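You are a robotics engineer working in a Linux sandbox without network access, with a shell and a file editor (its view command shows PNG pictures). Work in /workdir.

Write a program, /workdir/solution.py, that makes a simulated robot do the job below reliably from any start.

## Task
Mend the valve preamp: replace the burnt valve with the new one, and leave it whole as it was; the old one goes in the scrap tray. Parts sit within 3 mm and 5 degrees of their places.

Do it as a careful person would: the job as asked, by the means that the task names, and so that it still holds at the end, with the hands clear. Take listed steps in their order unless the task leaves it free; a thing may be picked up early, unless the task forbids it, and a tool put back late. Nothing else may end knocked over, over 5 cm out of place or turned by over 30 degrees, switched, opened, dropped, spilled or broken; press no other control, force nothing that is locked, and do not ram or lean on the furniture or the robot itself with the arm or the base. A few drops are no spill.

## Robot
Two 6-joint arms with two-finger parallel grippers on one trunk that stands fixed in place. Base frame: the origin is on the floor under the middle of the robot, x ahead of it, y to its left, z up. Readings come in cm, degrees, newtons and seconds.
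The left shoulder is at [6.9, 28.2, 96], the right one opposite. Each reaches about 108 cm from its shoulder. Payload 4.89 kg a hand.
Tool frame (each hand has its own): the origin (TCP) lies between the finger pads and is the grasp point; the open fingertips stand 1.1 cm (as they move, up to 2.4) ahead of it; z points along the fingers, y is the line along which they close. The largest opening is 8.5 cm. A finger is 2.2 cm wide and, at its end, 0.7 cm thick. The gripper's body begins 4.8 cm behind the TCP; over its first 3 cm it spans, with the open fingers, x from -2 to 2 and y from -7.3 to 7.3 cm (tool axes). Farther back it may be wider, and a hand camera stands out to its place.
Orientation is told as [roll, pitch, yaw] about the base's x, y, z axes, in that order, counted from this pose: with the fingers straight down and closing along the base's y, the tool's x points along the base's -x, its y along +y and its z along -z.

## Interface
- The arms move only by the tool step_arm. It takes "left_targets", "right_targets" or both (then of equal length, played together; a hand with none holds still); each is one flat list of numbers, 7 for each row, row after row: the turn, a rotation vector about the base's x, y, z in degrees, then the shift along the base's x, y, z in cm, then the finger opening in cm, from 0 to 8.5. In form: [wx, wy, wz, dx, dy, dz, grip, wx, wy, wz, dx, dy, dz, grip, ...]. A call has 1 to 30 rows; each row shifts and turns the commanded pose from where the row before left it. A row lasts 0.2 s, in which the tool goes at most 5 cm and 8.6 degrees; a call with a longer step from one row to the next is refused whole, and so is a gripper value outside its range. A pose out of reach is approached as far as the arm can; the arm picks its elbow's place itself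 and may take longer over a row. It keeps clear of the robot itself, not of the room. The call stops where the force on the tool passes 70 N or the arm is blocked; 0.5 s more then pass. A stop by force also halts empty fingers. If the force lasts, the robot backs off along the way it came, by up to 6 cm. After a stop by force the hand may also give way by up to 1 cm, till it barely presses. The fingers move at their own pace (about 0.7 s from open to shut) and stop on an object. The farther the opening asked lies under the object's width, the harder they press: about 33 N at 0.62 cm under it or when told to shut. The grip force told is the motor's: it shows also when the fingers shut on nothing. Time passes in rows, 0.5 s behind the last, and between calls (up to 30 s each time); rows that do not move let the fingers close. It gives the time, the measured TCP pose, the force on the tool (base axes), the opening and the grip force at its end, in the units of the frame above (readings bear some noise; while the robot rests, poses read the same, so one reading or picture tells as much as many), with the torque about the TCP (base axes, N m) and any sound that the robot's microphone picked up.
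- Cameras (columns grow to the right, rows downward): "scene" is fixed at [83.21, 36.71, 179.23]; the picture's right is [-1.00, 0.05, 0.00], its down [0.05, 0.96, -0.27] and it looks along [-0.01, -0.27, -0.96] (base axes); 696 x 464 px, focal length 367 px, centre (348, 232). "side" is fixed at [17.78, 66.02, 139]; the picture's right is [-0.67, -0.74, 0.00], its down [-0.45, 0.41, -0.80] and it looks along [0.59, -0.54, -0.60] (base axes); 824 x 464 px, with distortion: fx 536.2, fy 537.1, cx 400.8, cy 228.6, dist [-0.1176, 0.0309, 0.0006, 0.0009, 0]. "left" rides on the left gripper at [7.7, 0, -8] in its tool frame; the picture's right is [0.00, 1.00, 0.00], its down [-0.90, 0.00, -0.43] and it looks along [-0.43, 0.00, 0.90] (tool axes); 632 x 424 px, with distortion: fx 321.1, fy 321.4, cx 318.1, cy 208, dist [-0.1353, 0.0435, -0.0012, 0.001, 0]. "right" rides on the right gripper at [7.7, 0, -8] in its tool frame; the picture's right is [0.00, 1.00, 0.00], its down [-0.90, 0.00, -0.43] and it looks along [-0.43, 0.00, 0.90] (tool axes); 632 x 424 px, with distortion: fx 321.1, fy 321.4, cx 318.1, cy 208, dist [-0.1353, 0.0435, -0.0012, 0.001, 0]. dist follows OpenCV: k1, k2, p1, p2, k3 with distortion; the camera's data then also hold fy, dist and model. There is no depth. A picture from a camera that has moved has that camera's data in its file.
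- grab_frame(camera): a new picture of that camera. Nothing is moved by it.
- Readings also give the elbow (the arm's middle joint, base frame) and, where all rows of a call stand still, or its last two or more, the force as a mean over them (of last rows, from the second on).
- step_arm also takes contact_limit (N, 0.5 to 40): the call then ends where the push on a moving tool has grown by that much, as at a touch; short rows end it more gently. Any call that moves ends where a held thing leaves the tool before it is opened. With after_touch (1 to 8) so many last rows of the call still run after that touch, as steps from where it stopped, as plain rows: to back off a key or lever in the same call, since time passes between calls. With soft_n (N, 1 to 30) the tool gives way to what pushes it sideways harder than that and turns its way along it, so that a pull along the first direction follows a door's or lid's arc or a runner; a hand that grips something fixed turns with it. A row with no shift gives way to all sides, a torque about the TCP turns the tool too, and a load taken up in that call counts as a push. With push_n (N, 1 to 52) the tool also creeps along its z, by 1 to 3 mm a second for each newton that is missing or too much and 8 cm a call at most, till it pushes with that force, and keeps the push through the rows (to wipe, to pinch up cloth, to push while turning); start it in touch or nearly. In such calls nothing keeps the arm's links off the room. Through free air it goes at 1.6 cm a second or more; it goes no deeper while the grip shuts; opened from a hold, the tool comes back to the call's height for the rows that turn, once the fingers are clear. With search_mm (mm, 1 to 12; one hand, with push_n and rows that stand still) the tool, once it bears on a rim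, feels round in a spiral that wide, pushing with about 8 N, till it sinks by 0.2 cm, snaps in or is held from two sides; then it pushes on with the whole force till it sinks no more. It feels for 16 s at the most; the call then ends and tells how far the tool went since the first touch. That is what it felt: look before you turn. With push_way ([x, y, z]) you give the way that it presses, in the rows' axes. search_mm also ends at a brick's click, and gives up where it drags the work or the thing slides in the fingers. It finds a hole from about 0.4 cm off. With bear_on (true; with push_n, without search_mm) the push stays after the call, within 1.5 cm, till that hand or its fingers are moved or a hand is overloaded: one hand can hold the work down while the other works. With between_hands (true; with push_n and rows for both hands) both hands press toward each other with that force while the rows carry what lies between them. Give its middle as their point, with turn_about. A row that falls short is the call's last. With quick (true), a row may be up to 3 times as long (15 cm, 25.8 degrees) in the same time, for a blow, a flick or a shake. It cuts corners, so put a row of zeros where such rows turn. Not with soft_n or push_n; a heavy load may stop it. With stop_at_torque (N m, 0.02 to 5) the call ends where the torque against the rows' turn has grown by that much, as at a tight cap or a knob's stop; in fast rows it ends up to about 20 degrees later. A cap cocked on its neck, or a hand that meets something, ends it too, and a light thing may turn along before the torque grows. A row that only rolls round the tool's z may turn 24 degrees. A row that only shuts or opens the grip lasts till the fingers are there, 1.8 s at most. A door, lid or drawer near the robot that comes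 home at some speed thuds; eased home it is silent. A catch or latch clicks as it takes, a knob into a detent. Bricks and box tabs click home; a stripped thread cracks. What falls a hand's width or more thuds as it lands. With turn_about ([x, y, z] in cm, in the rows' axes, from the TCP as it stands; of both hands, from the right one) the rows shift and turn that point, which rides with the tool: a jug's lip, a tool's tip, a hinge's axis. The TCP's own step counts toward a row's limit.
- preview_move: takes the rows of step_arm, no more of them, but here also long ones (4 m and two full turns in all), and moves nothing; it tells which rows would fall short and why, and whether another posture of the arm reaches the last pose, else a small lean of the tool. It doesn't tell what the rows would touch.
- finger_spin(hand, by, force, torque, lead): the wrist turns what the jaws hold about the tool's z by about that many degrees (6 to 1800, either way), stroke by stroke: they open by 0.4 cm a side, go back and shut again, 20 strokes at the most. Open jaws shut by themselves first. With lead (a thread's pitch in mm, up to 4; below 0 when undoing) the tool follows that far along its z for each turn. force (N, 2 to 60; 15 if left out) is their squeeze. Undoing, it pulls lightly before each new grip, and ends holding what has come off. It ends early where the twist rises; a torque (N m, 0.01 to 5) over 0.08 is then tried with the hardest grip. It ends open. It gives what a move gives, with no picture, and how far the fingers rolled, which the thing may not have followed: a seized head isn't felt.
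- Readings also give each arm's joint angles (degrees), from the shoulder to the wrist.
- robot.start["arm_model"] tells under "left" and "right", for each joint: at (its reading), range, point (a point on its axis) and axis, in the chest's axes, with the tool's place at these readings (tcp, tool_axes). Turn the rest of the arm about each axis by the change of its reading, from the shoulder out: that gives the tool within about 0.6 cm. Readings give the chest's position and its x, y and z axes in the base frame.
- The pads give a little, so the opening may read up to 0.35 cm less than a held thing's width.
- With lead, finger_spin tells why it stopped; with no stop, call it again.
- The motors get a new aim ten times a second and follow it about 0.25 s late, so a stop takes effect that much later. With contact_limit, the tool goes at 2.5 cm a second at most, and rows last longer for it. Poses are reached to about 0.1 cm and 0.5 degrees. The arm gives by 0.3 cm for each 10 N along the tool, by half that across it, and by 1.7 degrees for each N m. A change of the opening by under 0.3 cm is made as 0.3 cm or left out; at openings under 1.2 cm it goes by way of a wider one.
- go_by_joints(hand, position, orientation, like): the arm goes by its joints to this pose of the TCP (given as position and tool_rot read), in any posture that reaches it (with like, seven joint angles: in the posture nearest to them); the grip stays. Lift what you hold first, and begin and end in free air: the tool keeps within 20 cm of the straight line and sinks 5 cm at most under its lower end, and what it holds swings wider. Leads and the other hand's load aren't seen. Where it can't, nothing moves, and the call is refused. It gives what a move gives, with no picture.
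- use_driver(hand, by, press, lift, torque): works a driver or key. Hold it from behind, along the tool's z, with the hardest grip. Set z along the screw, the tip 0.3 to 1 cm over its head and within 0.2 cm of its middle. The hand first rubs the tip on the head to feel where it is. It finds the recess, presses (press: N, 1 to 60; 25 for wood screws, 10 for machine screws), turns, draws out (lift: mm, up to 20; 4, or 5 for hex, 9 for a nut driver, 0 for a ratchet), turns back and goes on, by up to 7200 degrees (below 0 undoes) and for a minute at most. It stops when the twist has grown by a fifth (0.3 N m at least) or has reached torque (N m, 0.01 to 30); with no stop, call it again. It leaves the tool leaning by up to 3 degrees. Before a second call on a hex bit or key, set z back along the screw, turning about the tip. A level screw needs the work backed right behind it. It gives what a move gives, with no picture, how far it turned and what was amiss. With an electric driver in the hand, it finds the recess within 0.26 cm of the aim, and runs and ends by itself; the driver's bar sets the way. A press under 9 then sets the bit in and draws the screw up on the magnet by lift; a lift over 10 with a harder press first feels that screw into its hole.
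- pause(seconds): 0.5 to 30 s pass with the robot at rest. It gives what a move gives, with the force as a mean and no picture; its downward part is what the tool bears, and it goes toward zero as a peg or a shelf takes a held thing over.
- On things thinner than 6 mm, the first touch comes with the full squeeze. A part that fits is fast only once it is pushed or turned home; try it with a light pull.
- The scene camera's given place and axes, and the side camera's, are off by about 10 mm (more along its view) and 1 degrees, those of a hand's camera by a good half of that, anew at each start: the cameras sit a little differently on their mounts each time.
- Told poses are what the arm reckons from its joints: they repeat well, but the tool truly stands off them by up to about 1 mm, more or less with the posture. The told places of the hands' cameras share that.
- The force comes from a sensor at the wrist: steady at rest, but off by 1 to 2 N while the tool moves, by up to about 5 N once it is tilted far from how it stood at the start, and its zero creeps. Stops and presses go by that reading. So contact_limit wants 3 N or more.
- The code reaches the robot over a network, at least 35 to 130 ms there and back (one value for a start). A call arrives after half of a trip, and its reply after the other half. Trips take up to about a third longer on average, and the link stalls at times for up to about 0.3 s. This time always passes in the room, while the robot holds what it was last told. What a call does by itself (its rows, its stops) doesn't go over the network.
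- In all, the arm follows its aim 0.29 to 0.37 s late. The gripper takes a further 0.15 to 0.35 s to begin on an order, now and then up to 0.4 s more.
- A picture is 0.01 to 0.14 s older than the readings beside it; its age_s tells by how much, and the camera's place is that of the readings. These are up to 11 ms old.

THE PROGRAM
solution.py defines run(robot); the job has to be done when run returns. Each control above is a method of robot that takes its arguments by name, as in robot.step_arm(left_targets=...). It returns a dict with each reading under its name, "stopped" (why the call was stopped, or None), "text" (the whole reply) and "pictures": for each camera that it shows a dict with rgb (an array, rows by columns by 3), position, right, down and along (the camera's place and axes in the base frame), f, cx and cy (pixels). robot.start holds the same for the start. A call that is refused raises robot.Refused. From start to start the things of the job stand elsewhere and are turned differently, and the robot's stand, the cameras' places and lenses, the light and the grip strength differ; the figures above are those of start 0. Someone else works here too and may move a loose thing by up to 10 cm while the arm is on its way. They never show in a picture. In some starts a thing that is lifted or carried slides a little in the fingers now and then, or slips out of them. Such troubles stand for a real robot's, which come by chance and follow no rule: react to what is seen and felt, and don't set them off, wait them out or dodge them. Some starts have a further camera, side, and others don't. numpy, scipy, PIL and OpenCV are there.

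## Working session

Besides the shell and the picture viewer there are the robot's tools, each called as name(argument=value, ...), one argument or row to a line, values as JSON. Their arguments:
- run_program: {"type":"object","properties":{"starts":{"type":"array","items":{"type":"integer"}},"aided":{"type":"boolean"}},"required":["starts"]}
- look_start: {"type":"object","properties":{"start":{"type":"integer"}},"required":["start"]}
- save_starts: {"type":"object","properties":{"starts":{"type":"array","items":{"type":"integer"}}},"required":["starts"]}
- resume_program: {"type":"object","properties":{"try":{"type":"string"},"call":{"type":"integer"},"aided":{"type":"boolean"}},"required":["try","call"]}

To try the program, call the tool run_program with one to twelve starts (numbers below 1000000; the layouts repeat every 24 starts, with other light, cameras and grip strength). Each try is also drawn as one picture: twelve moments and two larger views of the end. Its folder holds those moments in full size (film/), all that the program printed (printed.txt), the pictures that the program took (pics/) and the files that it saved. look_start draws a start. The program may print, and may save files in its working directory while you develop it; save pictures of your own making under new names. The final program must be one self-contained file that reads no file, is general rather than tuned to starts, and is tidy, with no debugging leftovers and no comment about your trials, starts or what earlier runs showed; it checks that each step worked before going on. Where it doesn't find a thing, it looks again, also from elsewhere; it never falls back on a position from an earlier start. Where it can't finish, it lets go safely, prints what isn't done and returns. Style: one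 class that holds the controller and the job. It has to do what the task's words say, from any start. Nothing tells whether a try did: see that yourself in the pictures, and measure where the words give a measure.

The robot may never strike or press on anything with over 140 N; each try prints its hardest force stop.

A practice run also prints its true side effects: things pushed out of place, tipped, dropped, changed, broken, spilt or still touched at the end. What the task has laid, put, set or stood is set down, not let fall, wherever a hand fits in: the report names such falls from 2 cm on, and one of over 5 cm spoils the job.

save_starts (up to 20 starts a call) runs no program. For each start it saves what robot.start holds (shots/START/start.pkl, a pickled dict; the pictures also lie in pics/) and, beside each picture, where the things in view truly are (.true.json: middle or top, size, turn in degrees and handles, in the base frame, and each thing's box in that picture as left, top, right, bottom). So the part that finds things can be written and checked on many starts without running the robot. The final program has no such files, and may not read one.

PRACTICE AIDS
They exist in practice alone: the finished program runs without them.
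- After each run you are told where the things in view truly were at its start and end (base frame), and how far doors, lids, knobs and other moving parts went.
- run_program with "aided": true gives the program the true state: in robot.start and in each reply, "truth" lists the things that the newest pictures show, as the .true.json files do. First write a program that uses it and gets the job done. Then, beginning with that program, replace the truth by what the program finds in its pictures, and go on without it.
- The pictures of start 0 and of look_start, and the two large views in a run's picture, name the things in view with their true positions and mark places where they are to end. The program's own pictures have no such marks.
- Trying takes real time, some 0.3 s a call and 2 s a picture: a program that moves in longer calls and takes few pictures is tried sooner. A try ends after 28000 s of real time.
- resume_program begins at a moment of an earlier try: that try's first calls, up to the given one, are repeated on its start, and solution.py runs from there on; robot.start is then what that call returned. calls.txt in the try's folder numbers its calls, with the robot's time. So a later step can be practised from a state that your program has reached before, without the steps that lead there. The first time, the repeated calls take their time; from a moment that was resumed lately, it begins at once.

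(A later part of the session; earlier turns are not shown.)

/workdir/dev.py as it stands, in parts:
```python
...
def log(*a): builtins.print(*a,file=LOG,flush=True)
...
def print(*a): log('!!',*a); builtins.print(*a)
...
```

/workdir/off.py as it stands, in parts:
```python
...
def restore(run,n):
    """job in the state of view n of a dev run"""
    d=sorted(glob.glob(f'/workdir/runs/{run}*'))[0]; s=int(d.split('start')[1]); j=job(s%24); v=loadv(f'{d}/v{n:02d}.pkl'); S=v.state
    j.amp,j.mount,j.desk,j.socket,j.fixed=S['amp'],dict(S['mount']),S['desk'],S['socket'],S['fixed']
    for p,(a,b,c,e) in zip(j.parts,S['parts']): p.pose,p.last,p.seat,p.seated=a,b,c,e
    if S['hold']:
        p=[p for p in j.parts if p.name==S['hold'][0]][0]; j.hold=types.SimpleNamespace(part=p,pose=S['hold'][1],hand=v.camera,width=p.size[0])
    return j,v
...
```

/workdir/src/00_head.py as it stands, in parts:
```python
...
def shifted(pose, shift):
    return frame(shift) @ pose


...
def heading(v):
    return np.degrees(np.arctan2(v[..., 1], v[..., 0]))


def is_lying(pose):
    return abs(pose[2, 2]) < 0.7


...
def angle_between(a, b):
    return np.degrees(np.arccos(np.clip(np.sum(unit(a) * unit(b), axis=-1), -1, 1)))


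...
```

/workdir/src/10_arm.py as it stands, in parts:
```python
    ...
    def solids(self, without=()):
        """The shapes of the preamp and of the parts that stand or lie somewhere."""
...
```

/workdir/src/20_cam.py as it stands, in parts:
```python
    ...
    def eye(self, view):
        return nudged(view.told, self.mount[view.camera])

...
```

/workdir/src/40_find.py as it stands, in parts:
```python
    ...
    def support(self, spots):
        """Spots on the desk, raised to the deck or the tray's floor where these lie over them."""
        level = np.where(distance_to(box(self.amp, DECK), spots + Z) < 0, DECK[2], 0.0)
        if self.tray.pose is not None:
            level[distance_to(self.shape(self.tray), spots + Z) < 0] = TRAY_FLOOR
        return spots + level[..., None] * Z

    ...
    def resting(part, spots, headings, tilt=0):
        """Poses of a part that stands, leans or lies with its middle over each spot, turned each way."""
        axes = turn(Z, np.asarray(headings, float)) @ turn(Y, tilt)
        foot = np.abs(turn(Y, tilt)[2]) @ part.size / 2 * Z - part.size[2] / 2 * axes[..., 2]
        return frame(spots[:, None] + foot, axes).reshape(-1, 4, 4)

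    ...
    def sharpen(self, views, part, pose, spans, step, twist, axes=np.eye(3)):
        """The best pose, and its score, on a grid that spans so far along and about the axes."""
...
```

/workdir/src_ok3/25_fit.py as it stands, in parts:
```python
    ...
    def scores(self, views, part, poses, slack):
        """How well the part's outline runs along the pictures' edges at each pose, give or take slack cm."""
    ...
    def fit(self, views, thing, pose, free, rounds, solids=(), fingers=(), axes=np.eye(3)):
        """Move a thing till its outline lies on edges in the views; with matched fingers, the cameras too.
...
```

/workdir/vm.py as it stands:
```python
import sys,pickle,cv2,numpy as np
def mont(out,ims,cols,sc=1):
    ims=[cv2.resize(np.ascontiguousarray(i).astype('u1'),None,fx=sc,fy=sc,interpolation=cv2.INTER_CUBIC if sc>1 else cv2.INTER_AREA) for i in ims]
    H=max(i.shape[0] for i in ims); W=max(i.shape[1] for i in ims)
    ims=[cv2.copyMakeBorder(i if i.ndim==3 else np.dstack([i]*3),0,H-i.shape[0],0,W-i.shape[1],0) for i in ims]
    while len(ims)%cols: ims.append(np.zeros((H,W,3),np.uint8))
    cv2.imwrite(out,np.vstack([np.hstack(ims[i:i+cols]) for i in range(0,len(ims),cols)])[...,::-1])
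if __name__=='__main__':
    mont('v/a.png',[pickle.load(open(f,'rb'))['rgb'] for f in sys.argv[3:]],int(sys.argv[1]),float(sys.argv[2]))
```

```bash
cd /workdir && cat dev.py; cat off.py; cat sm2.py; cat ed.py
```

```text
import pickle, time, traceback, builtins
LOG=open('log.txt','w')
def log(*a): builtins.print(*a,file=LOG,flush=True)
np.set_printoptions(precision=2,suppress=True,linewidth=200)
class Spy:
    def __init__(s,r): s.r=r; s.start=r.start; s.Refused=r.Refused; s.truth=r.start.get('truth'); s.n=0
    def __getattr__(s,k):
        f=getattr(s.r,k)
        def g(**kw):
            rep=f(**kw); s.n+=1
            if k=='grab_frame': s.truth=rep.get('truth')
            if k=='step_arm':
                h='left' if 'left_targets' in kw else 'right'; o={a:b for a,b in kw.items() if 'targets' not in a}
                ex=[x[:150].replace('tool went since the first touch','') for x in rep['text'].split('\n') if x.startswith(('heard','the '))]
                if o or ex or rep['stopped'] or (len(kw[h+'_targets'])==7 and (kw[h+'_targets'][5]==-.2 or kw[h+'_targets']==[0]*7)):
                    log(f'      #{s.n} t{rep["t"]:.0f}',h[0],rep[h+'_position'],rep[h+'_tool_rot'],'F',rep[h+'_wrist_force'],'w',rep[h+'_width'],*o.values(),(rep['stopped'] or '').split(': ',1)[-1][:60].replace('the force on the tool changed by as much as was asked; the c','TOUCH').replace('it sank and bears again, or is held from two sides; the comm','IN'),*ex)
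            return rep
        return g
class Dev(ValveJob):
    nv=0; depth=0
    def snap(self,camera):
        v=ValveJob.snap(self,camera); v.n=self.nv; self.nv+=1
        d=dict(vars(v)); d['rgb']=d['rgb'].astype('u1'); d['truth']=self.robot.truth
        d['state']=dict(amp=self.amp,mount=dict(self.mount),desk=self.desk,socket=self.socket,fixed=self.fixed,hold=self.hold and (self.hold.part.name,self.hold.pose),parts=[(p.pose,p.last,p.seat,p.seated) for p in self.parts])
        pickle.dump(d,open(f'v{v.n:02d}.pkl','wb')); return v
    def err(self,part,pose):
        nm={'cage':'valve cage','shield':'valve shield'}.get(part.name,part.name)
        T=[t for t in self.robot.truth or [] if t['name']==nm and 'centre' in t]
        if not T or pose is None: return ''
        m=self.middle(part,pose); t=min(T,key=lambda t:np.linalg.norm(m-t['centre']))
        return f'err {m-t["centre"]} tilt {angle_between(pose[:3,2],Z):.0f}/{t["tilt"]}'
    def sharpen(self,*a,**k):
        r=ValveJob.sharpen(self,*a,**k); self.sc=getattr(self,'sc',[])[-3:]+[round(r[1],2)]; return r
    def calibrate(self):
        r=ValveJob.calibrate(self); log('calibrate %.2f'%r,self.amp[:3,3],'%.1f'%heading(self.amp[:3,0])); return r
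    def measure(self,views,part,pose):
        r=ValveJob.measure(self,views,part,pose); log(f'   measure {part.name} v{views[0].n} %.2f'%r[1],r[2],self.middle(part,r[0]),self.err(part,r[0])); return r
    def confirm(self,part,v):
        a=part.pose
        try: ValveJob.confirm(self,part,v)
        finally: log(f'   confirm {part.name} v{v.n}','' if part.seated else self.sc[-1],None if part.pose is None else self.middle(part)-self.middle(part,a),self.err(part,part.pose if part.pose is not None else a))
    def check_hold(self,v):
        a=self.hold.pose; ValveJob.check_hold(self,v); p=self.hold.part
        log(f'   hold {p.name} v{v.n}',*self.sc[-3:],'' if np.allclose(a,self.hold.pose) else f'SLID {(self.hold.pose-a)[:3,3]} {angle_between(a[2,:3],self.hold.pose[2,:3]):.0f}',self.err(p,v.tool@np.linalg.inv(self.hold.pose)))
    def choose_grip(self,part,*a):
        t=time.time(); g=ValveJob.choose_grip(self,part,*a)
        log(f' grip {part.name} #{self.robot.n}',g and f'{g.hand} tilt {angle_between(g.pose[:3,2],-Z):.0f}{" PINCH"*g.pinch} cam {"up" if g.take[2,0]>0 else "down"} open {g.opening:.1f} cost {g.cost:.1f}/{g.effort:.1f} at {g.take[:3,3]}','%.1fs'%(time.time()-t)); return g
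    def bring_over(self,*a):
        g=ValveJob.bring_over(self,*a); log('   give',g[:3,3],'tilt %.0f'%angle_between(g[:3,2],-Z)); return g
    def find(self,part):
        log(' find',part.name,f'#{self.robot.n}'); ValveJob.find(self,part)
    def find_burnt(self):
        ValveJob.find_burnt(self); log(' socket',self.socket)
    def press(self,hand,part,*a):
        log('   press',carry(part.pose,part.size[2]*Z)+self.fingertip(part.press)*Z); ValveJob.press(self,hand,part,*a)
def print(*a): log('!!',*a); builtins.print(*a)
def run(robot):
    j=Dev(Spy(robot))
    try: j.run()
    except Exception: log(traceback.format_exc()); builtins.print('CRASH')
    j.map and pickle.dump(dict(bare=j.map.bare>0,height=j.map.height.astype('f2'),corner=j.map.cells[0,0],empty=j.map.empty),open('map.pkl','wb')); log('end t',j.reply['t'],'calls',j.robot.n,'MB',int(__import__('resource').getrusage(0).ru_maxrss/1e3))
import pickle,glob,json,time,sys,types,numpy as np,cv2
np.set_printoptions(precision=2,suppress=True,linewidth=170)
src=''.join(open(f).read() for f in sorted(glob.glob('/workdir/src/*.py')))
exec(compile(src,'sol','exec'),globals())
def job(s):
    r=types.SimpleNamespace(start=pickle.load(open(f'/workdir/shots/{s}/start.pkl','rb')))
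    return ValveJob(r)
def truth(s,name):
    for f in glob.glob(f'/workdir/shots/{s}/pics/*.true.json'):
        for t in json.load(open(f))['things']:
            if t['name']==name and 'centre' in t: return t
    for k in (s%24,s%24+24):
        for f in glob.glob(f'/workdir/shots/{k}/pics/*.true.json'):
            for t in json.load(open(f))['things']:
                if t['name']==name and 'centre' in t: return t
    return dict(centre=[0,0,0],yaw=0)
def true_amp(s):
    t=truth(s%24,'valve cage'); R=turn(Z,t['yaw']+90)
    return frame(np.array([*t['centre'][:2],71])+R@[3,0,0],R)
from vm import mont
RUNS={int(d.split('start')[1]):d for d in sorted(glob.glob('/workdir/runs/00[789]_start*'))}
def loadv(f):
    v=types.SimpleNamespace(**pickle.load(open(f,'rb'))); v.rgb=v.rgb.astype('f4')
    if v.tool is not None: v.tool=v.told@np.linalg.inv(CAMERA)
    return v
def views(s,tag='survey'): return [loadv(f) for f in sorted(glob.glob(RUNS[s]+f'/v*_{tag}.pkl'))]
def draw(j,v,pts,col=(0,255,0),sc=1,im=None):
    im=cv2.resize(v.rgb.astype('u1'),None,fx=sc,fy=sc,interpolation=cv2.INTER_CUBIC) if im is None else im
    for p in (j.project(v,pts).reshape(-1,2)+.5)*sc-.5:
        if 0<=p[0]<im.shape[1]-1 and 0<=p[1]<im.shape[0]-1: im[int(round(p[1])),int(round(p[0]))]=col
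    return im
def restore(run,n):
    """job in the state of view n of a dev run"""
    d=sorted(glob.glob(f'/workdir/runs/{run}*'))[0]; s=int(d.split('start')[1]); j=job(s%24); v=loadv(f'{d}/v{n:02d}.pkl'); S=v.state
    j.amp,j.mount,j.desk,j.socket,j.fixed=S['amp'],dict(S['mount']),S['desk'],S['socket'],S['fixed']
    for p,(a,b,c,e) in zip(j.parts,S['parts']): p.pose,p.last,p.seat,p.seated=a,b,c,e
    if S['hold']:
        p=[p for p in j.parts if p.name==S['hold'][0]][0]; j.hold=types.SimpleNamespace(part=p,pose=S['hold'][1],hand=v.camera,width=p.size[0])
    return j,v
def overlay(j,v,p,pose,im=None,col=(0,255,0)):
    pts=j.contour(v,outline_at(p,pose),facing(pose,j.eye(v)[:3,3]) if p.round else pose)[0]
    im=v.rgb.astype('u1') if im is None else im
    for q in j.project(v,pts):
        if abs(q).max()<2000: cv2.circle(im,(int(round(q[0])),int(round(q[1]))),1,col,-1)
    return im
def with_map(j,run):
    M=pickle.load(open(sorted(glob.glob(f'/workdir/runs/{run}*'))[0]+'/map.pkl','rb')); n=M['bare'].shape[0]
    cells=M['corner']+MAP_STEP*np.stack(np.meshgrid(np.arange(n),np.arange(n),[0],indexing='ij'),-1)[:,:,0]
    j.map=types.SimpleNamespace(cells=cells,bare=np.float32(M['bare']),height=M['height'].astype('f8'),empty=M['empty']); b=cells@j.amp[:3,0]; j.map.ledge=b-b[M['bare']].min()+.5; j.update_map(); return j
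def set_tool(j,hand,pose,width=8.5):
    j.reply=dict(j.reply); j.reply[hand+'_position']=pose[:3,3]; j.reply[hand+'_tool_rot']=Rotation.from_matrix(pose[:3,:3]@TOOL_DOWN).as_euler('xyz',degrees=True); j.reply[hand+'_width']=width
def rest_pose(j,hand): return j.arm_at(hand, np.array([-22 * j.arms[hand].sense, 2, 90, 0, 0, 0], float))[0]
def finger_outline(self, opening):
    tip, pad = self.fingertip(opening), opening / 2
    lines = [((y, -0.5), (y, -3.4)) for y in (0.1, 0.62)] + [((0.2, z), (0.52, z)) for z in (-0.27, -3.69)]
    return np.vstack([edge(*((1.1, side * (pad + y), tip + z) for y, z in line), step=0.08 + 0.3 * (i < 2)) for side in (-1, 1) for i, line in enumerate(lines)])
# compact verdicts from logs: python3 sm2.py NNN
import sys,glob,re
for a in sys.argv[1:]:
  for d in sorted(glob.glob(f'runs/{a}*'),key=lambda d:(d[:9],int(d.split('start')[1]))):
    try: L=open(d+'/log.txt').read().splitlines()
    except: print(d,'no log'); continue
    s=int(d.split('start')[1]); print(f'{d[5:]} L{s%24}',L[-1][4:30],'searches',sum('[0, 0, -1]' in l for l in L),'slid',sum('SLID' in l for l in L),[l[3:60] for l in L if l.startswith('!!') and 'mended' not in l or 'Error' in l])
def sub(p,*pairs):
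    p=[f for f in __import__('glob').glob('/workdir/src/*.py') if p in f][0]
    s=open(p).read()
    for a,b in zip(pairs[::2],pairs[1::2]):
        if isinstance(a,tuple):
            i=s.index(a[0]); k=s.index(a[1],i) if a[1] else len(s); s=s[:i]+b+s[k:]
        else:
            assert s.count(a)==1,(p,a,s.count(a)); s=s.replace(a,b)
    open(p,'w').write(s)
```

```bash
cd /workdir && cp -r src src_ok4 && grep -v '^      #' runs/025_start95/log.txt | cut -c1-170; echo; grep -v '^      #' runs/025_start93/log.txt | cut -c1-170 | head -30
```

```text
calibrate 0.89 [85.11  8.99 71.  ] -0.0
 find scrap tray #44
   measure scrap tray v14 0.84 False [ 77.06 -12.47  72.3 ] err [ 0.06  0.03 -0.  ] tilt 0/0
 find new valve #50
   measure new valve v16 0.50 False [96.97  1.33 72.05] err [-0.13 -0.07  0.05] tilt 90/90
 grip cage #59 right tilt 10 cam down open 6.8 cost 0.1/0.7 at [82.11  8.63 81.72] 0.7s
   hold cage v18 0.5 0.22 0.22  err [ 0.02  0.03 -0.  ] tilt 0/1
   give [ 88.06 -27.22  76.92] tilt 10
   confirm cage v19 0.56 [ 0.26 -0.09  0.  ] err [ 0.17 -0.01 -0.  ] tilt 0/0
 socket 0
 grip shield #86 left tilt 0 cam down open 4.5 cost 0.0/1.6 at [82.1   4.19 81.45] 0.5s
   hold shield v21 0.56 0.38 0.38  err [ 0.08 -0.03  0.12] tilt 0/1
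   give [74.01 25.79 76.65] tilt 0
   confirm shield v22 0.74 [ 0.02 -0.05  0.  ] err [ 0.03 -0.07 -0.  ] tilt 0/0
 grip burnt valve #105 right tilt 60 cam down open 3.7 cost 1.3/4.7 at [80.18  3.39 80.2 ] 2.9s
   hold burnt valve v23 0.74 0.65 0.65  err [ 0.03 -0.11 -0.05] tilt 90/90
   confirm scrap tray v23 0.57 [-0.01 -0.09  0.  ] err [ 0.05 -0.06 -0.  ] tilt 0/0
   give [ 77.37 -11.4   74.53] tilt 30
   confirm burnt valve v24 0.58 [0.01 0.04 0.  ] err [ 0.06 -0.02  0.05] tilt 90/90
 grip new valve #126 None 2.7s
 grip new valve #126 right tilt 110 cam down open 3.7 cost 1.6/8.7 at [96.25  0.97 74.11] 4.2s
   confirm new valve v25 0.38 [0.9  0.16 0.  ] err [0.77 0.08 0.05] tilt 90/90
!! new valve: it has moved
 grip new valve #129 None 1.5s
 grip new valve #129 left tilt 110 cam down open 3.7 cost 2.2/10.2 at [96.4   1.59 74.11] 2.5s
   confirm new valve v26 0.23 None err [0.77 0.08 0.05] tilt 90/90
!! new valve: the new valve is not where it was
 find new valve #135
   measure new valve v30 0.44 True [96.53  1.53 72.72] err [-0.57  0.13  0.72] tilt 94/90
   measure new valve v30 0.43 True [96.37  1.56 72.83] err [-0.73  0.16  0.83] tilt 92/90
   measure new valve v30 0.15 True [97.55 -0.38 73.5 ] err [ 0.45 -1.78  1.5 ] tilt 20/90
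   measure new valve v30 0.41 True [96.52  1.53 72.73] err [-0.58  0.13  0.73] tilt 94/90
 grip new valve #150 left tilt 110 cam up open 3.7 cost 0.6/8.4 at [95.97  1.72 74.58] 2.1s
   confirm new valve v32 0.5 [ 0.55 -0.15  0.  ] err [-0.02 -0.02  0.72] tilt 94/90
!! new valve: it slipped out of the fingers
 find new valve #160
   measure new valve v36 0.49 True [97.21  0.58 72.59] err [-0.39  0.28  0.49] tilt 93/90
   measure new valve v36 0.48 True [97.2   0.58 72.59] err [-0.4   0.28  0.49] tilt 93/90
   measure new valve v36 0.49 True [97.06  0.68 72.68] err [-0.54  0.38  0.58] tilt 91/90
   measure new valve v36 0.16 True [98.52 -0.86 73.16] err [ 0.92 -1.16  1.06] tilt 17/90
 grip new valve #176 right tilt 100 cam up open 3.7 cost 2.2/11.0 at [97.09 -0.29 74.42] 2.1s
   confirm new valve v38 0.55 [ 0.34 -0.24  0.  ] err [-0.06  0.04  0.49] tilt 93/90
   hold new valve v39 0.55 0.32 0.39  err [0.13 0.09 0.67] tilt 90/86
   give [72.55  6.95 74.05] tilt 10
   confirm new valve v40 0.6 [0.18 0.16 0.  ] err [0.19 0.15 0.05] tilt 90/90
 grip new valve #200 left tilt 45 cam up open 3.7 cost 0.2/2.7 at [71.72  6.27 73.72] 1.4s
   confirm new valve v41 0.56 [ 0.05 -0.01  0.  ] err [0.24 0.14 0.05] tilt 90/90
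   hold new valve v42 0.56 0.47 0.48  err [-0.01 -0.13 -0.27] tilt 0/2
   give [80.78  3.17 80.67] tilt 45
   press [82.1   4.19 84.39]
 grip shield #240 left tilt 0 cam down open 4.5 cost 0.0/1.6 at [74.03 25.73 76.65] 0.7s
   confirm shield v43 0.79 [ 0.01 -0.    0.  ] err [ 0.03 -0.07 -0.  ] tilt 0/0
   hold shield v44 0.79 0.5 0.5  err [ 0.18 -0.14 -0.03] tilt 0/0
   give [82.1   4.19 81.45] tilt 0
   press [82.1   4.19 84.81]
 grip cage #280 right tilt 10 cam down open 6.8 cost 0.1/0.7 at [ 88.32 -27.32  76.92] 0.1s
   confirm cage v45 0.55 [ 0.02 -0.    0.  ] err [ 0.19 -0.01 -0.  ] tilt 0/0
   hold cage v46 0.55 0.2 0.2  err [ 0.07  0.05 -0.01] tilt 0/1
   give [82.11  8.63 81.72] tilt 10
   press [82.11  8.99 85.8 ]
!! The preamp is mended.
end t 686.7 calls 315 MB 301

calibrate 0.82 [77.21  6.39 70.98] -45.1
 find scrap tray #44
   measure scrap tray v14 0.84 False [57.57 -2.13 72.28] err [-0.13  0.17 -0.02] tilt 0/0
 find new valve #50
   measure new valve v16 0.32 False [71.98 -8.24 72.03] err [0.08 0.36 0.03] tilt 90/90
   measure new valve v18 0.17 False [94.99 -6.97 72.03] err [23.09  1.63  0.03] tilt 90/90
   measure new valve v20 0.23 True [67.22 -8.55 71.93] err [-4.68  0.05 -0.07] tilt 80/90
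   measure new valve v25 0.21 True [ 69.62 -11.34  71.69] err [-2.28 -2.74 -0.31] tilt 75/90
   measure new valve v27 0.22 False [ 64.22 -11.2   72.03] err [-7.68 -2.6   0.03] tilt 90/90
   measure new valve v29 0.08 True [81.6  37.55 72.85] err [ 9.7  46.15  0.85] tilt 74/90
   measure new valve v34 0.35 True [71.97 -8.47 71.74] err [ 0.07  0.13 -0.26] tilt 78/90
 grip cage #118 right tilt 0 cam down open 6.8 cost 0.0/0.2 at [75.09  8.51 81.73] 0.2s
   hold cage v36 0.35 0.19 0.19  err [-0.34  0.22 -0.26] tilt 0/1
   give [ 52.61 -15.51  76.93] tilt 0
   confirm cage v37 0.46 [-0.33  0.25  0.  ] err [-0.32  0.24 -0.02] tilt 0/0
 socket 0
 grip shield #143 left tilt 0 cam down open 4.5 cost 0.0/1.5 at [71.69  5.12 81.43] 0.5s
   hold shield v39 0.46 0.34 0.34  err [0.27 0.1  0.02] tilt 0/0
   give [81.41 25.89 76.63] tilt 0
   confirm shield v40 0.64 [0.09 0.   0.  ] err [ 0.2   0.09 -0.02] tilt 0/0
 grip burnt valve #162 left tilt 60 cam down open 3.7 cost 1.3/4.5 at [69.63  4.85 80.18] 2.8s
   hold burnt valve v41 0.64 0.61 0.6  err [ 0.06  0.1  -0.16] tilt 90/91
   confirm scrap tray v41 0.56 [ 0.18 -0.08  0.  ] err [ 0.05  0.09 -0.02] tilt 0/0
   give [58.93 -2.43 74.5 ] tilt 30
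   confirm burnt valve v42 0.65 [-0.07 -0.7   0.  ] err [ 0.08  0.09 -0.07] tilt 90/90
 grip new valve #181 right tilt 80 cam up open 3.7 cost 1.4/4.9 at [72.03 -8.41 73.78] 1.6s
   confirm new valve v43 0.42 [ 0.05 -0.06  0.  ] err [ 0.12  0.07 -0.26] tilt 78/90
   hold new valve v44 0.42 0.27 0.28  err [-0.14 -0.06 -0.57] tilt 90/102
   give [68.82 16.98 74.03] tilt 10
   confirm new valve v45 0.55 [-0.09 -0.07  0.  ] err [-0.09  0.02 -0.07] tilt 90/90
```

```bash
cd /workdir && grep -h 'measure new valve' runs/02[0-5]*/log.txt | awk '{print $5,$6}' | sort | uniq -c | awk '{printf "%s:%s%s ", $2,substr($3,1,1),$1}'; echo; ls t | tr '\n' ' '
```

```text
0.08:T1 0.10:T1 0.12:T1 0.13:F1 0.15:T1 0.16:T1 0.17:F2 0.17:T1 0.18:T2 0.19:F2 0.20:T2 0.21:T1 0.22:F1 0.22:T1 0.23:T1 0.24:F1 0.24:T1 0.26:T1 0.27:F1 0.28:F1 0.30:T1 0.31:F1 0.32:F1 0.35:F1 0.35:T1 0.36:F2 0.37:F2 0.38:F4 0.39:F9 0.39:T1 0.40:F3 0.41:F5 0.41:T1 0.42:F3 0.43:F6 0.43:T1 0.44:F5 0.44:T2 0.45:F1 0.46:F6 0.47:F2 0.48:F4 0.48:T1 0.49:F3 0.49:T2 0.50:F1 
b0.pkl b1.pkl b10.pkl b11.pkl b12.pkl b13.pkl b14.pkl b15.pkl b16.pkl b17.pkl b18.pkl b19.pkl b2.pkl b20.pkl b21.pkl b22.pkl b23.pkl b3.pkl b4.pkl b5.pkl b6.pkl b7.pkl b8.pkl b9.pkl bench.py c1.py c2.py c3.py c4.py c5.py cal.pkl e1.py e2.py e3.py e4.py f1.py f2.py found.pkl g0.py g1.py g2.py g3.py geo.py h1.py h2.py h3.py h4.py h5.py h6.py h7.py k1.py k2.py k3.py k4.py k5.py k6.py k7.py k8.py m2.py m3.py r1.py s1.py s2.py t1.py t10.py t11.py t12.py t13.py t14.py t15.py t16.py t2.py t3.py t4.py t5.py t6.py t7.py t8.py t9.py top.pkl 
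```

```bash
cd /workdir && cat show.py; ./py show.py 3 0.8 025_start95:25,26,30,31,36,37
```

```text
from off import *
# show.py cols scale run:n,n,n ...
ims=[]
for a in sys.argv[3:]:
    run,ns=a.split(':')
    for n in ns.split(','):
        j,v=restore(run,int(n)); im=(255*(v.rgb/255)**.8).astype('u1')
        if j.hold: overlay(j,v,j.hold.part,v.tool@np.linalg.inv(j.hold.pose),im)
        for p in j.parts:
            if p.pose is not None: overlay(j,v,p,p.pose,im,(0,255,255))
        cv2.putText(im,f'{run}:{n}',(5,20),0,.6,(255,255,0),2); ims.append(im)
mont('v/a.png',ims,int(sys.argv[1]),float(sys.argv[2]))
```

View /workdir/v/a.png

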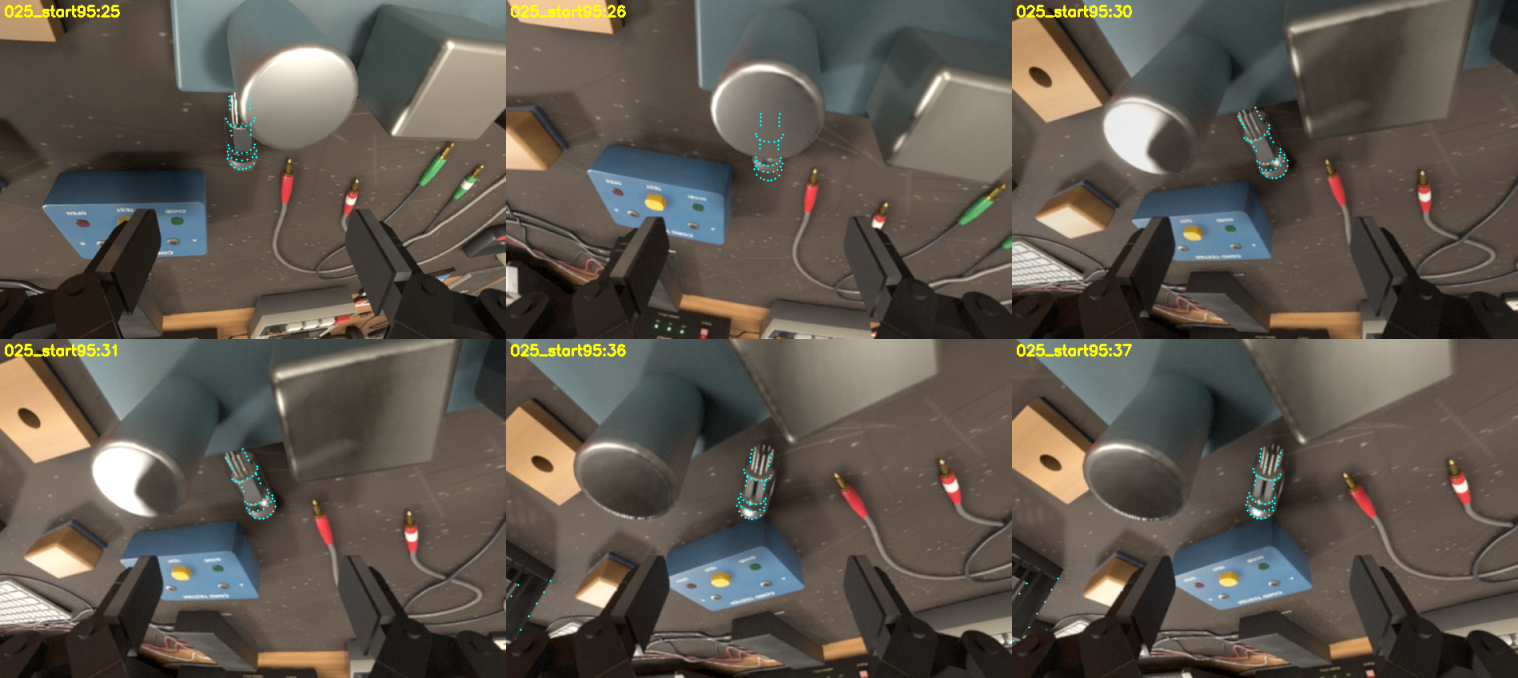

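```bash
cd /workdir && cat > t/v1.py <<'EOF'
# bench: measure on all stored close view pairs (true matches), and confirm views
from off import *
import re,os
def truth_pose(j,v,part,near):
    nm={'cage':'valve cage','shield':'valve shield'}.get(part.name,part.name)
    T=[t for t in v.truth or [] if t['name']==nm and 'centre' in t]
    if not T: return None
    return min(T,key=lambda t:np.linalg.norm(near-t['centre']))
def cases(kind,runs='02[0-9]'):
    out=[]
    for d in sorted(glob.glob(f'runs/{runs}_start*')):
        if not os.path.exists(d+'/log.txt'): continue
        seen=set()
        for l in open(d+'/log.txt'):
            m=re.match(r'\s+'+kind+r' (.*?) v(\d+) ',l)
            if m and (m[1],m[2]) not in seen: seen.add((m[1],m[2])); out.append((d[5:],m[1],int(m[2]),l.strip()))
    return out
if __name__=='__main__':
    C=cases('measure'); from collections import Counter
    print(Counter(c[1] for c in C)); C=cases('confirm'); print(Counter(c[1] for c in C))
    j,v=restore('025_start95',25); print([t for t in v.truth if 'valve' in t['name']][:2])
    for c in cases('measure'):
        if c[1] not in('new valve','scrap tray') or 'True' in c[3]: print(c[0],c[3][8:110])
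EOF
PYTHONPATH=t ./py t/v1.py
```

```text
Traceback (most recent call last):
  File "/workdir/t/v1.py", line 2, in <module>
    from off import *
  File "/workdir/off.py", line 1, in <module>
    import pickle,glob,json,time,sys,types,numpy as np,cv2
ModuleNotFoundError: No module named 'cv2'
```

```bash
cd /workdir && cat py; ./py t/v1.py
```

```text
#!/bin/bash
cd /workdir; PYTHONPATH=/workdir:$PYTHONPATH exec python3 "$@"
Counter({'new valve': 79, 'cage': 67, 'scrap tray': 53, 'shield': 13})
Counter({'cage': 171, 'shield': 149, 'new valve': 137, 'burnt valve': 92, 'scrap tray': 51})
[{'name': 'clear valve', 'centre': [82.0, 13.8, 79.0], 'size': [2.1, 2.1, 6.0], 'yaw': -90.0, 'tilt': 0, 'foot_top_z': [76.0, 82.0]}, {'name': 'clear valve', 'centre': [82.0, 9.0, 79.0], 'size': [2.1, 2.1, 6.0], 'yaw': -90.0, 'tilt': 0, 'foot_top_z': [76.0, 82.0]}]
020_start57 new valve v16 0.39 True [ 94.85 -11.64  72.79] err [-0.15 -0.04  0.39] tilt 104/103
020_start58 shield v43 0.23 False [80.9  -0.78 72.4 ] err [-6.2  -0.18 -7.6 ] tilt 90/1
020_start58 shield v45 0.19 True [81.41 -0.74 72.93] err [-5.69 -0.14 -7.07] tilt 96/1
020_start58 shield v47 0.33 False [85.66 -0.93 77.2 ] err [-1.44 -0.33 -2.8 ] tilt 90/1
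020_start58 shield v52 0.57 True [87.05 -0.6  79.99] err [-0.05 -0.   -0.01] tilt 1/1
020_start58 cage v73 0.55 False [87.11  2.82 79.65] err [ 0.01  0.02 -0.05] tilt 0/0
020_start59 shield v38 0.53 True [96.19 -4.21 71.97] err [  8.99 -13.51  -8.03] tilt 86/1
020_start59 shield v43 0.39 True [94.88  7.12 77.91] err [ 7.68 -2.18 -2.09] tilt 78/1
020_start59 shield v49 0.53 False [95.87 -4.28 72.52] err [  8.67 -13.58  -7.48] tilt 90/1
020_start59 shield v54 0.37 True [100.66  -1.85  72.21] err [ 13.46 -11.15  -7.79] tilt 97/1
020_start59 shield v60 0.54 False [93.61 -3.76 72.52] err [  6.41 -13.06  -7.48] tilt 90/1
020_start62 shield v39 0.40 True [77.93 -8.7  72.94] err [ -3.97 -13.    -7.06] tilt 99/1
020_start62 shield v44 0.56 False [81.17  1.47 77.24] err [-0.73 -2.83 -2.76] tilt 90/1
020_start62 shield v51 0.39 True [ 86.91 -11.23  72.5 ] err [  5.01 -15.53  -7.5 ] tilt 76/1
020_start62 shield v56 0.54 False [ 86.84 -11.09  72.44] err [  4.94 -15.39  -7.56] tilt 90/1
021_start3 cage v36 0.26 False [72.33 11.3  74.87] err [-1.17  0.4  -0.63] tilt 0/50
021_start3 cage v38 0.23 True [72.67 10.16 74.81] err [-0.83 -0.74 -0.69] tilt 8/50
021_start3 cage v40 0.13 True [82.96 11.11 81.76] err [9.46 0.21 6.26] tilt 5/50
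021_start3 cage v45 0.27 True [72.81 11.21 74.81] err [-0.69  0.31 -0.69] tilt 9/50
021_start3 cage v47 0.19 False [72.32  9.51 74.87] err [-1.18 -1.39 -0.63] tilt 0/50
021_start3 cage v49 0.12 False [83.21  9.3  79.67] err [ 9.71 -1.6   4.17] tilt 0/50
021_start3 cage v54 0.27 True [72.72 11.29 74.61] err [-0.78  0.39 -0.89] tilt 9/50
021_start3 cage v56 0.20 True [72.73  9.92 74.82] err [-0.77 -0.98 -0.68] tilt 8/50
021_start3 cage v58 0.13 True [83.42  9.63 80.05] err [ 9.92 -1.27  4.55] tilt 15/50
021_start3 cage v63 0.28 True [72.81 11.32 74.63] err [-0.69  0.42 -0.87] tilt 9/50
021_start3 cage v65 0.19 False [72.33  9.53 74.87] err [-1.17 -1.37 -0.63] tilt 0/50
021_start3 cage v67 0.15 True [81.04  6.87 82.78] err [ 7.54 -4.03  7.28] tilt 11/50
021_start3 cage v72 0.28 True [72.84 11.33 74.67] err [-0.66  0.43 -0.83] tilt 10/50
021_start3 cage v74 0.19 True [72.52  9.52 75.05] err [-0.98 -1.38 -0.45] tilt 8/50
021_start3 cage v76 0.12 True [83.6   9.41 79.63] err [10.1  -1.49  4.13] tilt 14/50
021_start3 cage v81 0.26 True [72.8  11.22 74.83] err [-0.7   0.32 -0.67] tilt 9/50
021_start3 cage v83 0.21 True [72.76  9.65 74.87] err [-0.74 -1.25 -0.63] tilt 8/50
021_start3 cage v85 0.09 True [83.29  9.34 81.47] err [ 9.79 -1.56  5.97] tilt 3/50
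021_start3 cage v90 0.27 True [72.8  11.32 74.58] err [-0.7   0.42 -0.92] tilt 9/50
021_start3 cage v92 0.19 False [72.32  9.53 74.87] err [-1.18 -1.37 -0.63] tilt 0/50
021_start3 cage v94 0.10 True [83.74  9.47 81.59] err [10.24 -1.43  6.09] tilt 6/50
021_start3 cage v99 0.29 True [72.95 10.96 74.65] err [-0.55  0.06 -0.85] tilt 10/50
021_start3 cage v101 0.23 False [72.62  9.48 74.87] err [-0.88 -1.42 -0.63] tilt 0/50
021_start3 cage v103 0.12 True [83.15  9.58 79.62] err [ 9.65 -1.32  4.12] tilt 11/50
021_start3 cage v108 0.27 True [72.78 11.24 74.83] err [-0.72  0.34 -0.67] tilt 8/50
021_start3 cage v110 0.21 True [72.75  9.91 74.87] err [-0.75 -0.99 -0.63] tilt 9/50
021_start3 cage v112 0.15 True [83.63 11.32 80.57] err [10.13  0.42  5.07] tilt 2/50
021_start3 cage v117 0.27 True [72.92 11.28 74.62] err [-0.58  0.38 -0.88] tilt 9/50
021_start3 cage v119 0.22 False [72.66  9.58 74.87] err [-0.84 -1.32 -0.63] tilt 0/50
021_start3 cage v121 0.15 True [81.14  6.91 82.61] err [ 7.64 -3.99  7.11] tilt 10/50
021_start3 cage v126 0.28 True [72.84 11.32 74.67] err [-0.66  0.42 -0.83] tilt 10/50
021_start3 cage v128 0.30 True [72.76 11.79 74.63] err [-0.74  0.89 -0.87] tilt 7/50
021_start3 cage v130 0.13 True [83.68  9.19 79.5 ] err [10.18 -1.71  4.  ] tilt 13/50
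021_start3 cage v135 0.26 True [72.82 11.35 74.67] err [-0.68  0.45 -0.83] tilt 9/50
021_start3 cage v137 0.21 True [72.78  9.72 74.91] err [-0.72 -1.18 -0.59] tilt 8/50
021_start3 cage v139 0.12 True [83.5   9.79 80.16] err [10.   -1.11  4.66] tilt 12/50
021_start3 cage v144 0.28 True [72.79 11.21 74.8 ] err [-0.71  0.31 -0.7 ] tilt 9/50
021_start3 cage v146 0.19 False [72.33  9.51 74.87] err [-1.17 -1.39 -0.63] tilt 0/50
021_start3 cage v148 0.16 True [81.06  6.92 82.69] err [ 7.56 -3.98  7.19] tilt 11/50
021_start3 cage v153 0.28 True [72.87 11.32 74.69] err [-0.63  0.42 -0.81] tilt 10/50
021_start3 cage v155 0.30 True [72.76 11.76 74.59] err [-0.74  0.86 -0.91] tilt 7/50
021_start3 cage v157 0.14 True [83.81  9.11 79.57] err [10.31 -1.79  4.07] tilt 14/50
021_start3 cage v162 0.27 True [72.8  11.31 74.7 ] err [-0.7   0.41 -0.8 ] tilt 9/50
021_start3 cage v164 0.20 False [72.35  9.78 74.87] err [-1.15 -1.12 -0.63] tilt 0/50
021_start3 cage v166 0.14 True [81.11  7.04 82.69] err [ 7.61 -3.86  7.19] tilt 13/50
021_start3 cage v171 0.27 True [72.84 11.29 74.58] err [-0.66  0.39 -0.92] tilt 9/50
021_start3 cage v173 0.19 False [72.36  9.74 74.87] err [-1.14 -1.16 -0.63] tilt 0/50
021_start3 cage v175 0.15 True [81.04  7.01 82.68] err [ 7.54 -3.89  7.18] tilt 11/50
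021_start3 cage v180 0.26 False [72.62 10.85 74.87] err [-0.88 -0.05 -0.63] tilt 0/50
021_start3 cage v182 0.20 False [72.57  9.55 74.87] err [-0.93 -1.35 -0.63] tilt 0/50
021_start3 cage v184 0.13 True [83.83  9.5  79.63] err [10.33 -1.4   4.13] tilt 13/50
021_start3 cage v189 0.27 True [72.8  11.22 74.88] err [-0.7   0.32 -0.62] tilt 8/50
021_start3 cage v191 0.21 True [72.78  9.92 74.85] err [-0.72 -0.98 -0.65] tilt 10/50
021_start3 cage v193 0.09 True [84.01  9.89 81.41] err [10.51 -1.01  5.91] tilt 15/50
021_start3 cage v198 0.28 True [72.8  11.33 74.65] err [-0.7   0.43 -0.85] tilt 9/50
021_start3 cage v200 0.19 False [72.29  9.56 74.87] err [-1.21 -1.34 -0.63] tilt 0/50
021_start3 cage v202 0.15 True [81.05  6.89 82.77] err [ 7.55 -4.01  7.27] tilt 11/50
021_start3 cage v207 0.29 True [72.85 11.28 74.6 ] err [-0.65  0.38 -0.9 ] tilt 10/50
021_start3 cage v209 0.20 False [72.68  9.6  74.87] err [-0.82 -1.3  -0.63] tilt 0/50
021_start3 cage v211 0.12 True [83.55 10.75 80.17] err [10.05 -0.15  4.67] tilt 14/50
021_start3 cage v216 0.27 True [72.78 11.26 74.84] err [-0.72  0.36 -0.66] tilt 9/50
021_start3 cage v218 0.20 True [72.74  9.77 74.93] err [-0.76 -1.13 -0.57] tilt 7/50
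021_start3 cage v220 0.09 True [83.75  9.41 81.29] err [10.25 -1.49  5.79] tilt 7/50
021_start58 cage v41 0.62 False [75.49  7.1  74.85] err [ 0.09 -0.   -0.05] tilt 0/0
021_start66 cage v22 0.58 False [82.03 18.96 79.7 ] err [ 0.03 -0.04 -0.1 ] tilt 0/0
022_start63 new valve v20 0.17 True [107.18  11.85  71.12] err [32.58  0.65 -0.88] tilt 83/90
022_start63 new valve v25 0.10 True [66.23 34.75 73.29] err [-8.37 23.55  1.29] tilt 107/90
022_start63 new valve v27 0.18 True [ 99.67 -23.1   72.9 ] err [ 25.07 -34.3    0.9 ] tilt 80/90
022_start63 new valve v36 0.26 True [91.9  30.61 71.21] err [17.3  19.41 -0.79] tilt 99/90
022_start63 new valve v47 0.20 True [91.6  30.1  71.91] err [17.   18.9  -0.09] tilt 104/90
022_start72 new valve v16 0.12 True [102.38  -1.6   73.02] err [ 3.18 -5.2   0.92] tilt 86/90
022_start72 new valve v18 0.18 True [91.26 37.06 72.1 ] err [-7.94 33.46  0.  ] tilt 65/90
022_start72 new valve v20 0.20 True [107.38  16.8   73.25] err [ 8.18 13.2   1.15] tilt 86/90
022_start75 cage v41 0.66 False [89.34 25.69 74.89] err [ 0.04 -0.01 -0.01] tilt 0/0
023_start81 new valve v16 0.44 True [ 94.81 -11.77  72.6 ] err [-0.19 -0.17  0.2 ] tilt 105/103
025_start93 new valve v20 0.23 True [67.22 -8.55 71.93] err [-4.68  0.05 -0.07] tilt 80/90
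025_start93 new valve v25 0.21 True [ 69.62 -11.34  71.69] err [-2.28 -2.74 -0.31] tilt 75/90
025_start93 new valve v29 0.08 True [81.6  37.55 72.85] err [ 9.7  46.15  0.85] tilt 74/90
025_start93 new valve v34 0.35 True [71.97 -8.47 71.74] err [ 0.07  0.13 -0.26] tilt 78/90
025_start95 new valve v30 0.44 True [96.53  1.53 72.72] err [-0.57  0.13  0.72] tilt 94/90
025_start95 new valve v36 0.49 True [97.21  0.58 72.59] err [-0.39  0.28  0.49] tilt 93/90
```

```bash
cd /workdir && cat > t/v2.py <<'EOF'
import sys; sys.path.insert(0,'t')
from v1 import *
from multiprocessing import Pool
def one(c):
    run,name,n,l=c
    j,v=restore(run,n); v2=restore(run,n+1)[1]; part=[p for p in j.parts if p.name==name][0]
    pose=part.pose
    if pose is None: return None
    part.pose=None
    t=truth_pose(j,v,part,j.middle(part,pose))
    if t is None: return None
    true=np.linalg.norm(j.middle(part,pose)-t['centre'])<2.5
    views=[v,v2]; self=j
    hiding, rounds = self.solids([part]), ((0, 4), (0, 2.5), (0, 2))
    swing = 8 if not part.round else 180 if is_lying(pose) else 0
    pose, s0 = self.sharpen(views, part, pose, (1.5, 1.5, 0, 0, 0, swing), 0.375, 8)
    free, score = self.sharpen(views, part, shifted(pose, 0.4 * Z), (0.4, 0.4, 0.61, 12, 12, 6), 0.2, 6)
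    free, _ = self.fit(views, part, free, (0.5, 0.5, 0.5, 8, 8, 0 if part.round else 8), rounds, hiding, axes=free[:3, :3])
    lying, middle = part.round and is_lying(free), self.middle(part, free)
    spot = self.support(np.array([[*middle[:2], self.desk]]))
    level = self.resting(part, spot, [heading(free[:3, 2 if lying else 0])], 90 * lying)[0]
    level, ls = self.sharpen(views, part, level, (1.01, 1.01, 0, 0, 0, 6 * bool(swing)), 0.2, 6)
    level = self.fit(views, part, level, (0.5, 0.5, 0, 0, 0, 8 * bool(swing)), rounds, hiding)[0]
    sf,sl=(self.scores(views,part,p[None],0.08)[0] for p in (free,level))
    single=[self.scores([w],part,level[None],0.08)[0] for w in views]
    base=angle_between(*(j.eye(w)[:3,3]-middle for w in views))
    return run,name,n,true,score,ls,sf,sl,single,base,np.linalg.norm(j.middle(part,free)-t['centre']),np.linalg.norm(j.middle(part,level)-t['centre']),t['tilt'],angle_between(free[:3,2],Z)
if __name__=='__main__':
    C=[c for c in cases('measure') if c[1] in('new valve',) or c[1]=='cage' and 'start3' not in c[0]]
    R=[r for r in Pool(6).map(one,C) if r]
    pickle.dump(R,open('t/v2.pkl','wb'))
    for r in R:
        if not r[3] and max(r[4],r[5])>.24 or r[3] and (r[6]-r[7]>.02 or r[4]<.38 or r[11]>.3 or r[9]<25): print(r[0],r[1][:3],r[2],r[3],'grid %.2f/%.2f fit %.2f/%.2f'%r[4:8],np.round(r[8],2),'base %.0f err %.2f/%.2f tilt %d/%.0f'%r[9:])
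    print(len(R))
EOF
nproc; time ./py t/v2.py
```

```text
2
020_start50 new 16 True grid 0.41/0.42 fit 0.46/0.42 [0.42 0.43] base 54 err 0.18/0.18 tilt 90/88
020_start54 new 16 True grid 0.46/0.46 fit 0.52/0.46 [0.45 0.48] base 46 err 0.26/0.13 tilt 90/91
020_start55 new 16 True grid 0.46/0.38 fit 0.48/0.37 [0.31 0.43] base 57 err 0.26/0.11 tilt 90/91
020_start56 new 16 True grid 0.48/0.46 fit 0.51/0.46 [0.47 0.45] base 49 err 0.21/0.13 tilt 90/90
020_start57 new 16 True grid 0.39/0.27 fit 0.40/0.28 [0.14 0.42] base 45 err 0.42/0.35 tilt 103/104
020_start58 new 16 True grid 0.38/0.38 fit 0.44/0.39 [0.4  0.38] base 50 err 0.27/0.13 tilt 90/92
020_start59 new 16 True grid 0.38/0.40 fit 0.41/0.40 [0.38 0.43] base 45 err 0.25/0.15 tilt 90/92
020_start61 new 16 True grid 0.43/0.36 fit 0.43/0.35 [0.47 0.24] base 50 err 0.24/0.12 tilt 90/90
020_start62 new 16 True grid 0.39/0.38 fit 0.41/0.38 [0.36 0.4 ] base 49 err 0.26/0.10 tilt 90/91
021_start3 new 16 True grid 0.43/0.44 fit 0.49/0.44 [0.47 0.41] base 57 err 0.21/0.06 tilt 90/90
021_start32 new 16 True grid 0.47/0.42 fit 0.48/0.42 [0.44 0.4 ] base 51 err 0.24/0.05 tilt 90/91
021_start58 new 16 True grid 0.38/0.37 fit 0.45/0.38 [0.4  0.37] base 50 err 0.29/0.12 tilt 90/91
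021_start58 cag 41 True grid 0.62/0.65 fit 0.67/0.64 [0.71 0.57] base 47 err 0.10/0.11 tilt 0/0
021_start59 new 16 True grid 0.38/0.40 fit 0.41/0.38 [0.4  0.37] base 45 err 0.22/0.10 tilt 90/92
021_start62 new 16 True grid 0.39/0.37 fit 0.41/0.37 [0.34 0.4 ] base 49 err 0.27/0.11 tilt 90/90
021_start65 new 16 True grid 0.49/0.32 fit 0.49/0.32 [0.51 0.13] base 49 err 0.38/0.07 tilt 90/91
021_start66 new 16 True grid 0.36/0.36 fit 0.39/0.35 [0.25 0.46] base 43 err 0.24/0.13 tilt 90/90
021_start66 cag 22 True grid 0.58/0.52 fit 0.60/0.54 [0.47 0.61] base 41 err 0.22/0.11 tilt 0/1
021_start69 new 16 True grid 0.39/0.38 fit 0.39/0.37 [0.25 0.5 ] base 46 err 0.41/0.31 tilt 90/91
021_start71 new 16 True grid 0.47/0.40 fit 0.49/0.43 [0.38 0.47] base 38 err 0.41/0.08 tilt 90/92
022_start3 new 16 True grid 0.42/0.41 fit 0.48/0.41 [0.42 0.4 ] base 57 err 0.25/0.09 tilt 90/91
022_start63 new 16 True grid 0.31/0.29 fit 0.31/0.31 [0.53 0.09] base 56 err 0.40/0.24 tilt 90/92
022_start63 new 34 True grid 0.27/0.26 fit 0.28/0.26 [0.5  0.02] base 53 err 0.23/0.23 tilt 90/90
022_start63 new 36 False grid 0.26/0.16 fit 0.21/0.16 [0.16 0.17] base 1 err 26.01/25.79 tilt 90/99
022_start63 new 43 True grid 0.24/0.24 fit 0.28/0.29 [0.48 0.09] base 45 err 0.42/0.27 tilt 90/93
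022_start72 new 25 True grid 0.39/0.41 fit 0.41/0.41 [0.41 0.42] base 0 err 0.25/0.26 tilt 90/91
022_start73 new 16 True grid 0.43/0.39 fit 0.47/0.40 [0.37 0.42] base 51 err 0.30/0.15 tilt 90/91
022_start74 new 16 True grid 0.44/0.44 fit 0.46/0.44 [0.43 0.45] base 49 err 0.22/0.22 tilt 90/88
022_start75 new 16 True grid 0.44/0.42 fit 0.50/0.42 [0.47 0.38] base 52 err 0.29/0.14 tilt 90/91
022_start76 new 16 True grid 0.39/0.39 fit 0.42/0.39 [0.3  0.47] base 55 err 0.37/0.29 tilt 90/91
022_start77 new 16 True grid 0.48/0.42 fit 0.49/0.42 [0.4  0.43] base 51 err 0.31/0.17 tilt 90/92
023_start63 new 16 True grid 0.46/0.41 fit 0.49/0.43 [0.42 0.44] base 51 err 0.46/0.27 tilt 90/92
023_start63 new 32 True grid 0.40/0.40 fit 0.42/0.39 [0.32 0.45] base 46 err 0.24/0.24 tilt 90/88
023_start73 new 16 True grid 0.43/0.38 fit 0.47/0.38 [0.36 0.41] base 51 err 0.32/0.14 tilt 90/91
023_start78 new 16 True grid 0.43/0.42 fit 0.45/0.42 [0.43 0.42] base 47 err 0.08/0.09 tilt 90/87
023_start80 new 16 True grid 0.44/0.50 fit 0.51/0.50 [0.51 0.48] base 48 err 0.32/0.31 tilt 90/90
023_start81 new 16 True grid 0.44/0.28 fit 0.44/0.29 [0.14 0.44] base 50 err 0.32/0.45 tilt 103/105
023_start82 new 16 True grid 0.39/0.41 fit 0.46/0.42 [0.34 0.49] base 41 err 0.32/0.19 tilt 90/90
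023_start83 new 16 True grid 0.45/0.38 fit 0.44/0.37 [0.41 0.34] base 50 err 0.31/0.10 tilt 90/92
023_start84 new 16 True grid 0.37/0.38 fit 0.40/0.38 [0.32 0.44] base 41 err 0.33/0.21 tilt 90/92
023_start85 new 16 True grid 0.49/0.47 fit 0.52/0.49 [0.46 0.51] base 36 err 0.41/0.21 tilt 90/92
023_start86 new 16 True grid 0.37/0.38 fit 0.38/0.38 [0.37 0.39] base 49 err 0.12/0.10 tilt 90/86
023_start87 new 16 True grid 0.49/0.42 fit 0.50/0.42 [0.37 0.47] base 50 err 0.37/0.22 tilt 90/91
023_start87 new 32 True grid 0.40/0.37 fit 0.41/0.38 [0.36 0.39] base 50 err 0.30/0.18 tilt 90/91
025_start63 new 16 True grid 0.46/0.42 fit 0.49/0.46 [0.47 0.45] base 52 err 0.43/0.28 tilt 90/92
025_start63 new 29 True grid 0.44/0.40 fit 0.45/0.41 [0.35 0.46] base 36 err 0.46/0.39 tilt 90/93
025_start84 new 16 True grid 0.39/0.37 fit 0.40/0.38 [0.32 0.43] base 41 err 0.33/0.19 tilt 90/92
025_start88 new 16 True grid 0.44/0.42 fit 0.46/0.46 [0.44 0.47] base 18 err 0.21/0.08 tilt 90/92
025_start89 new 16 True grid 0.46/0.44 fit 0.50/0.45 [0.44 0.46] base 49 err 0.33/0.19 tilt 90/91
025_start90 new 16 True grid 0.39/0.38 fit 0.42/0.39 [0.34 0.43] base 40 err 0.23/0.13 tilt 90/89
025_start91 new 16 True grid 0.36/0.39 fit 0.43/0.39 [0.45 0.32] base 50 err 0.23/0.16 tilt 90/91
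025_start93 new 16 True grid 0.32/0.29 fit 0.41/0.29 [0.16 0.43] base 29 err 0.47/0.18 tilt 90/94
025_start93 new 34 True grid 0.35/0.29 fit 0.37/0.29 [0.43 0.15] base 32 err 0.30/0.39 tilt 90/78
025_start95 new 16 True grid 0.50/0.50 fit 0.51/0.52 [0.51 0.53] base 0 err 0.39/0.16 tilt 90/89
025_start95 new 30 True grid 0.44/0.41 fit 0.40/0.43 [0.44 0.43] base 0 err 0.93/0.13 tilt 90/94
025_start95 new 36 True grid 0.49/0.42 fit 0.38/0.39 [0.38 0.39] base 0 err 0.69/0.63 tilt 90/93
83
real	0m34.564s
user	0m56.184s
sys	0m7.480s
```

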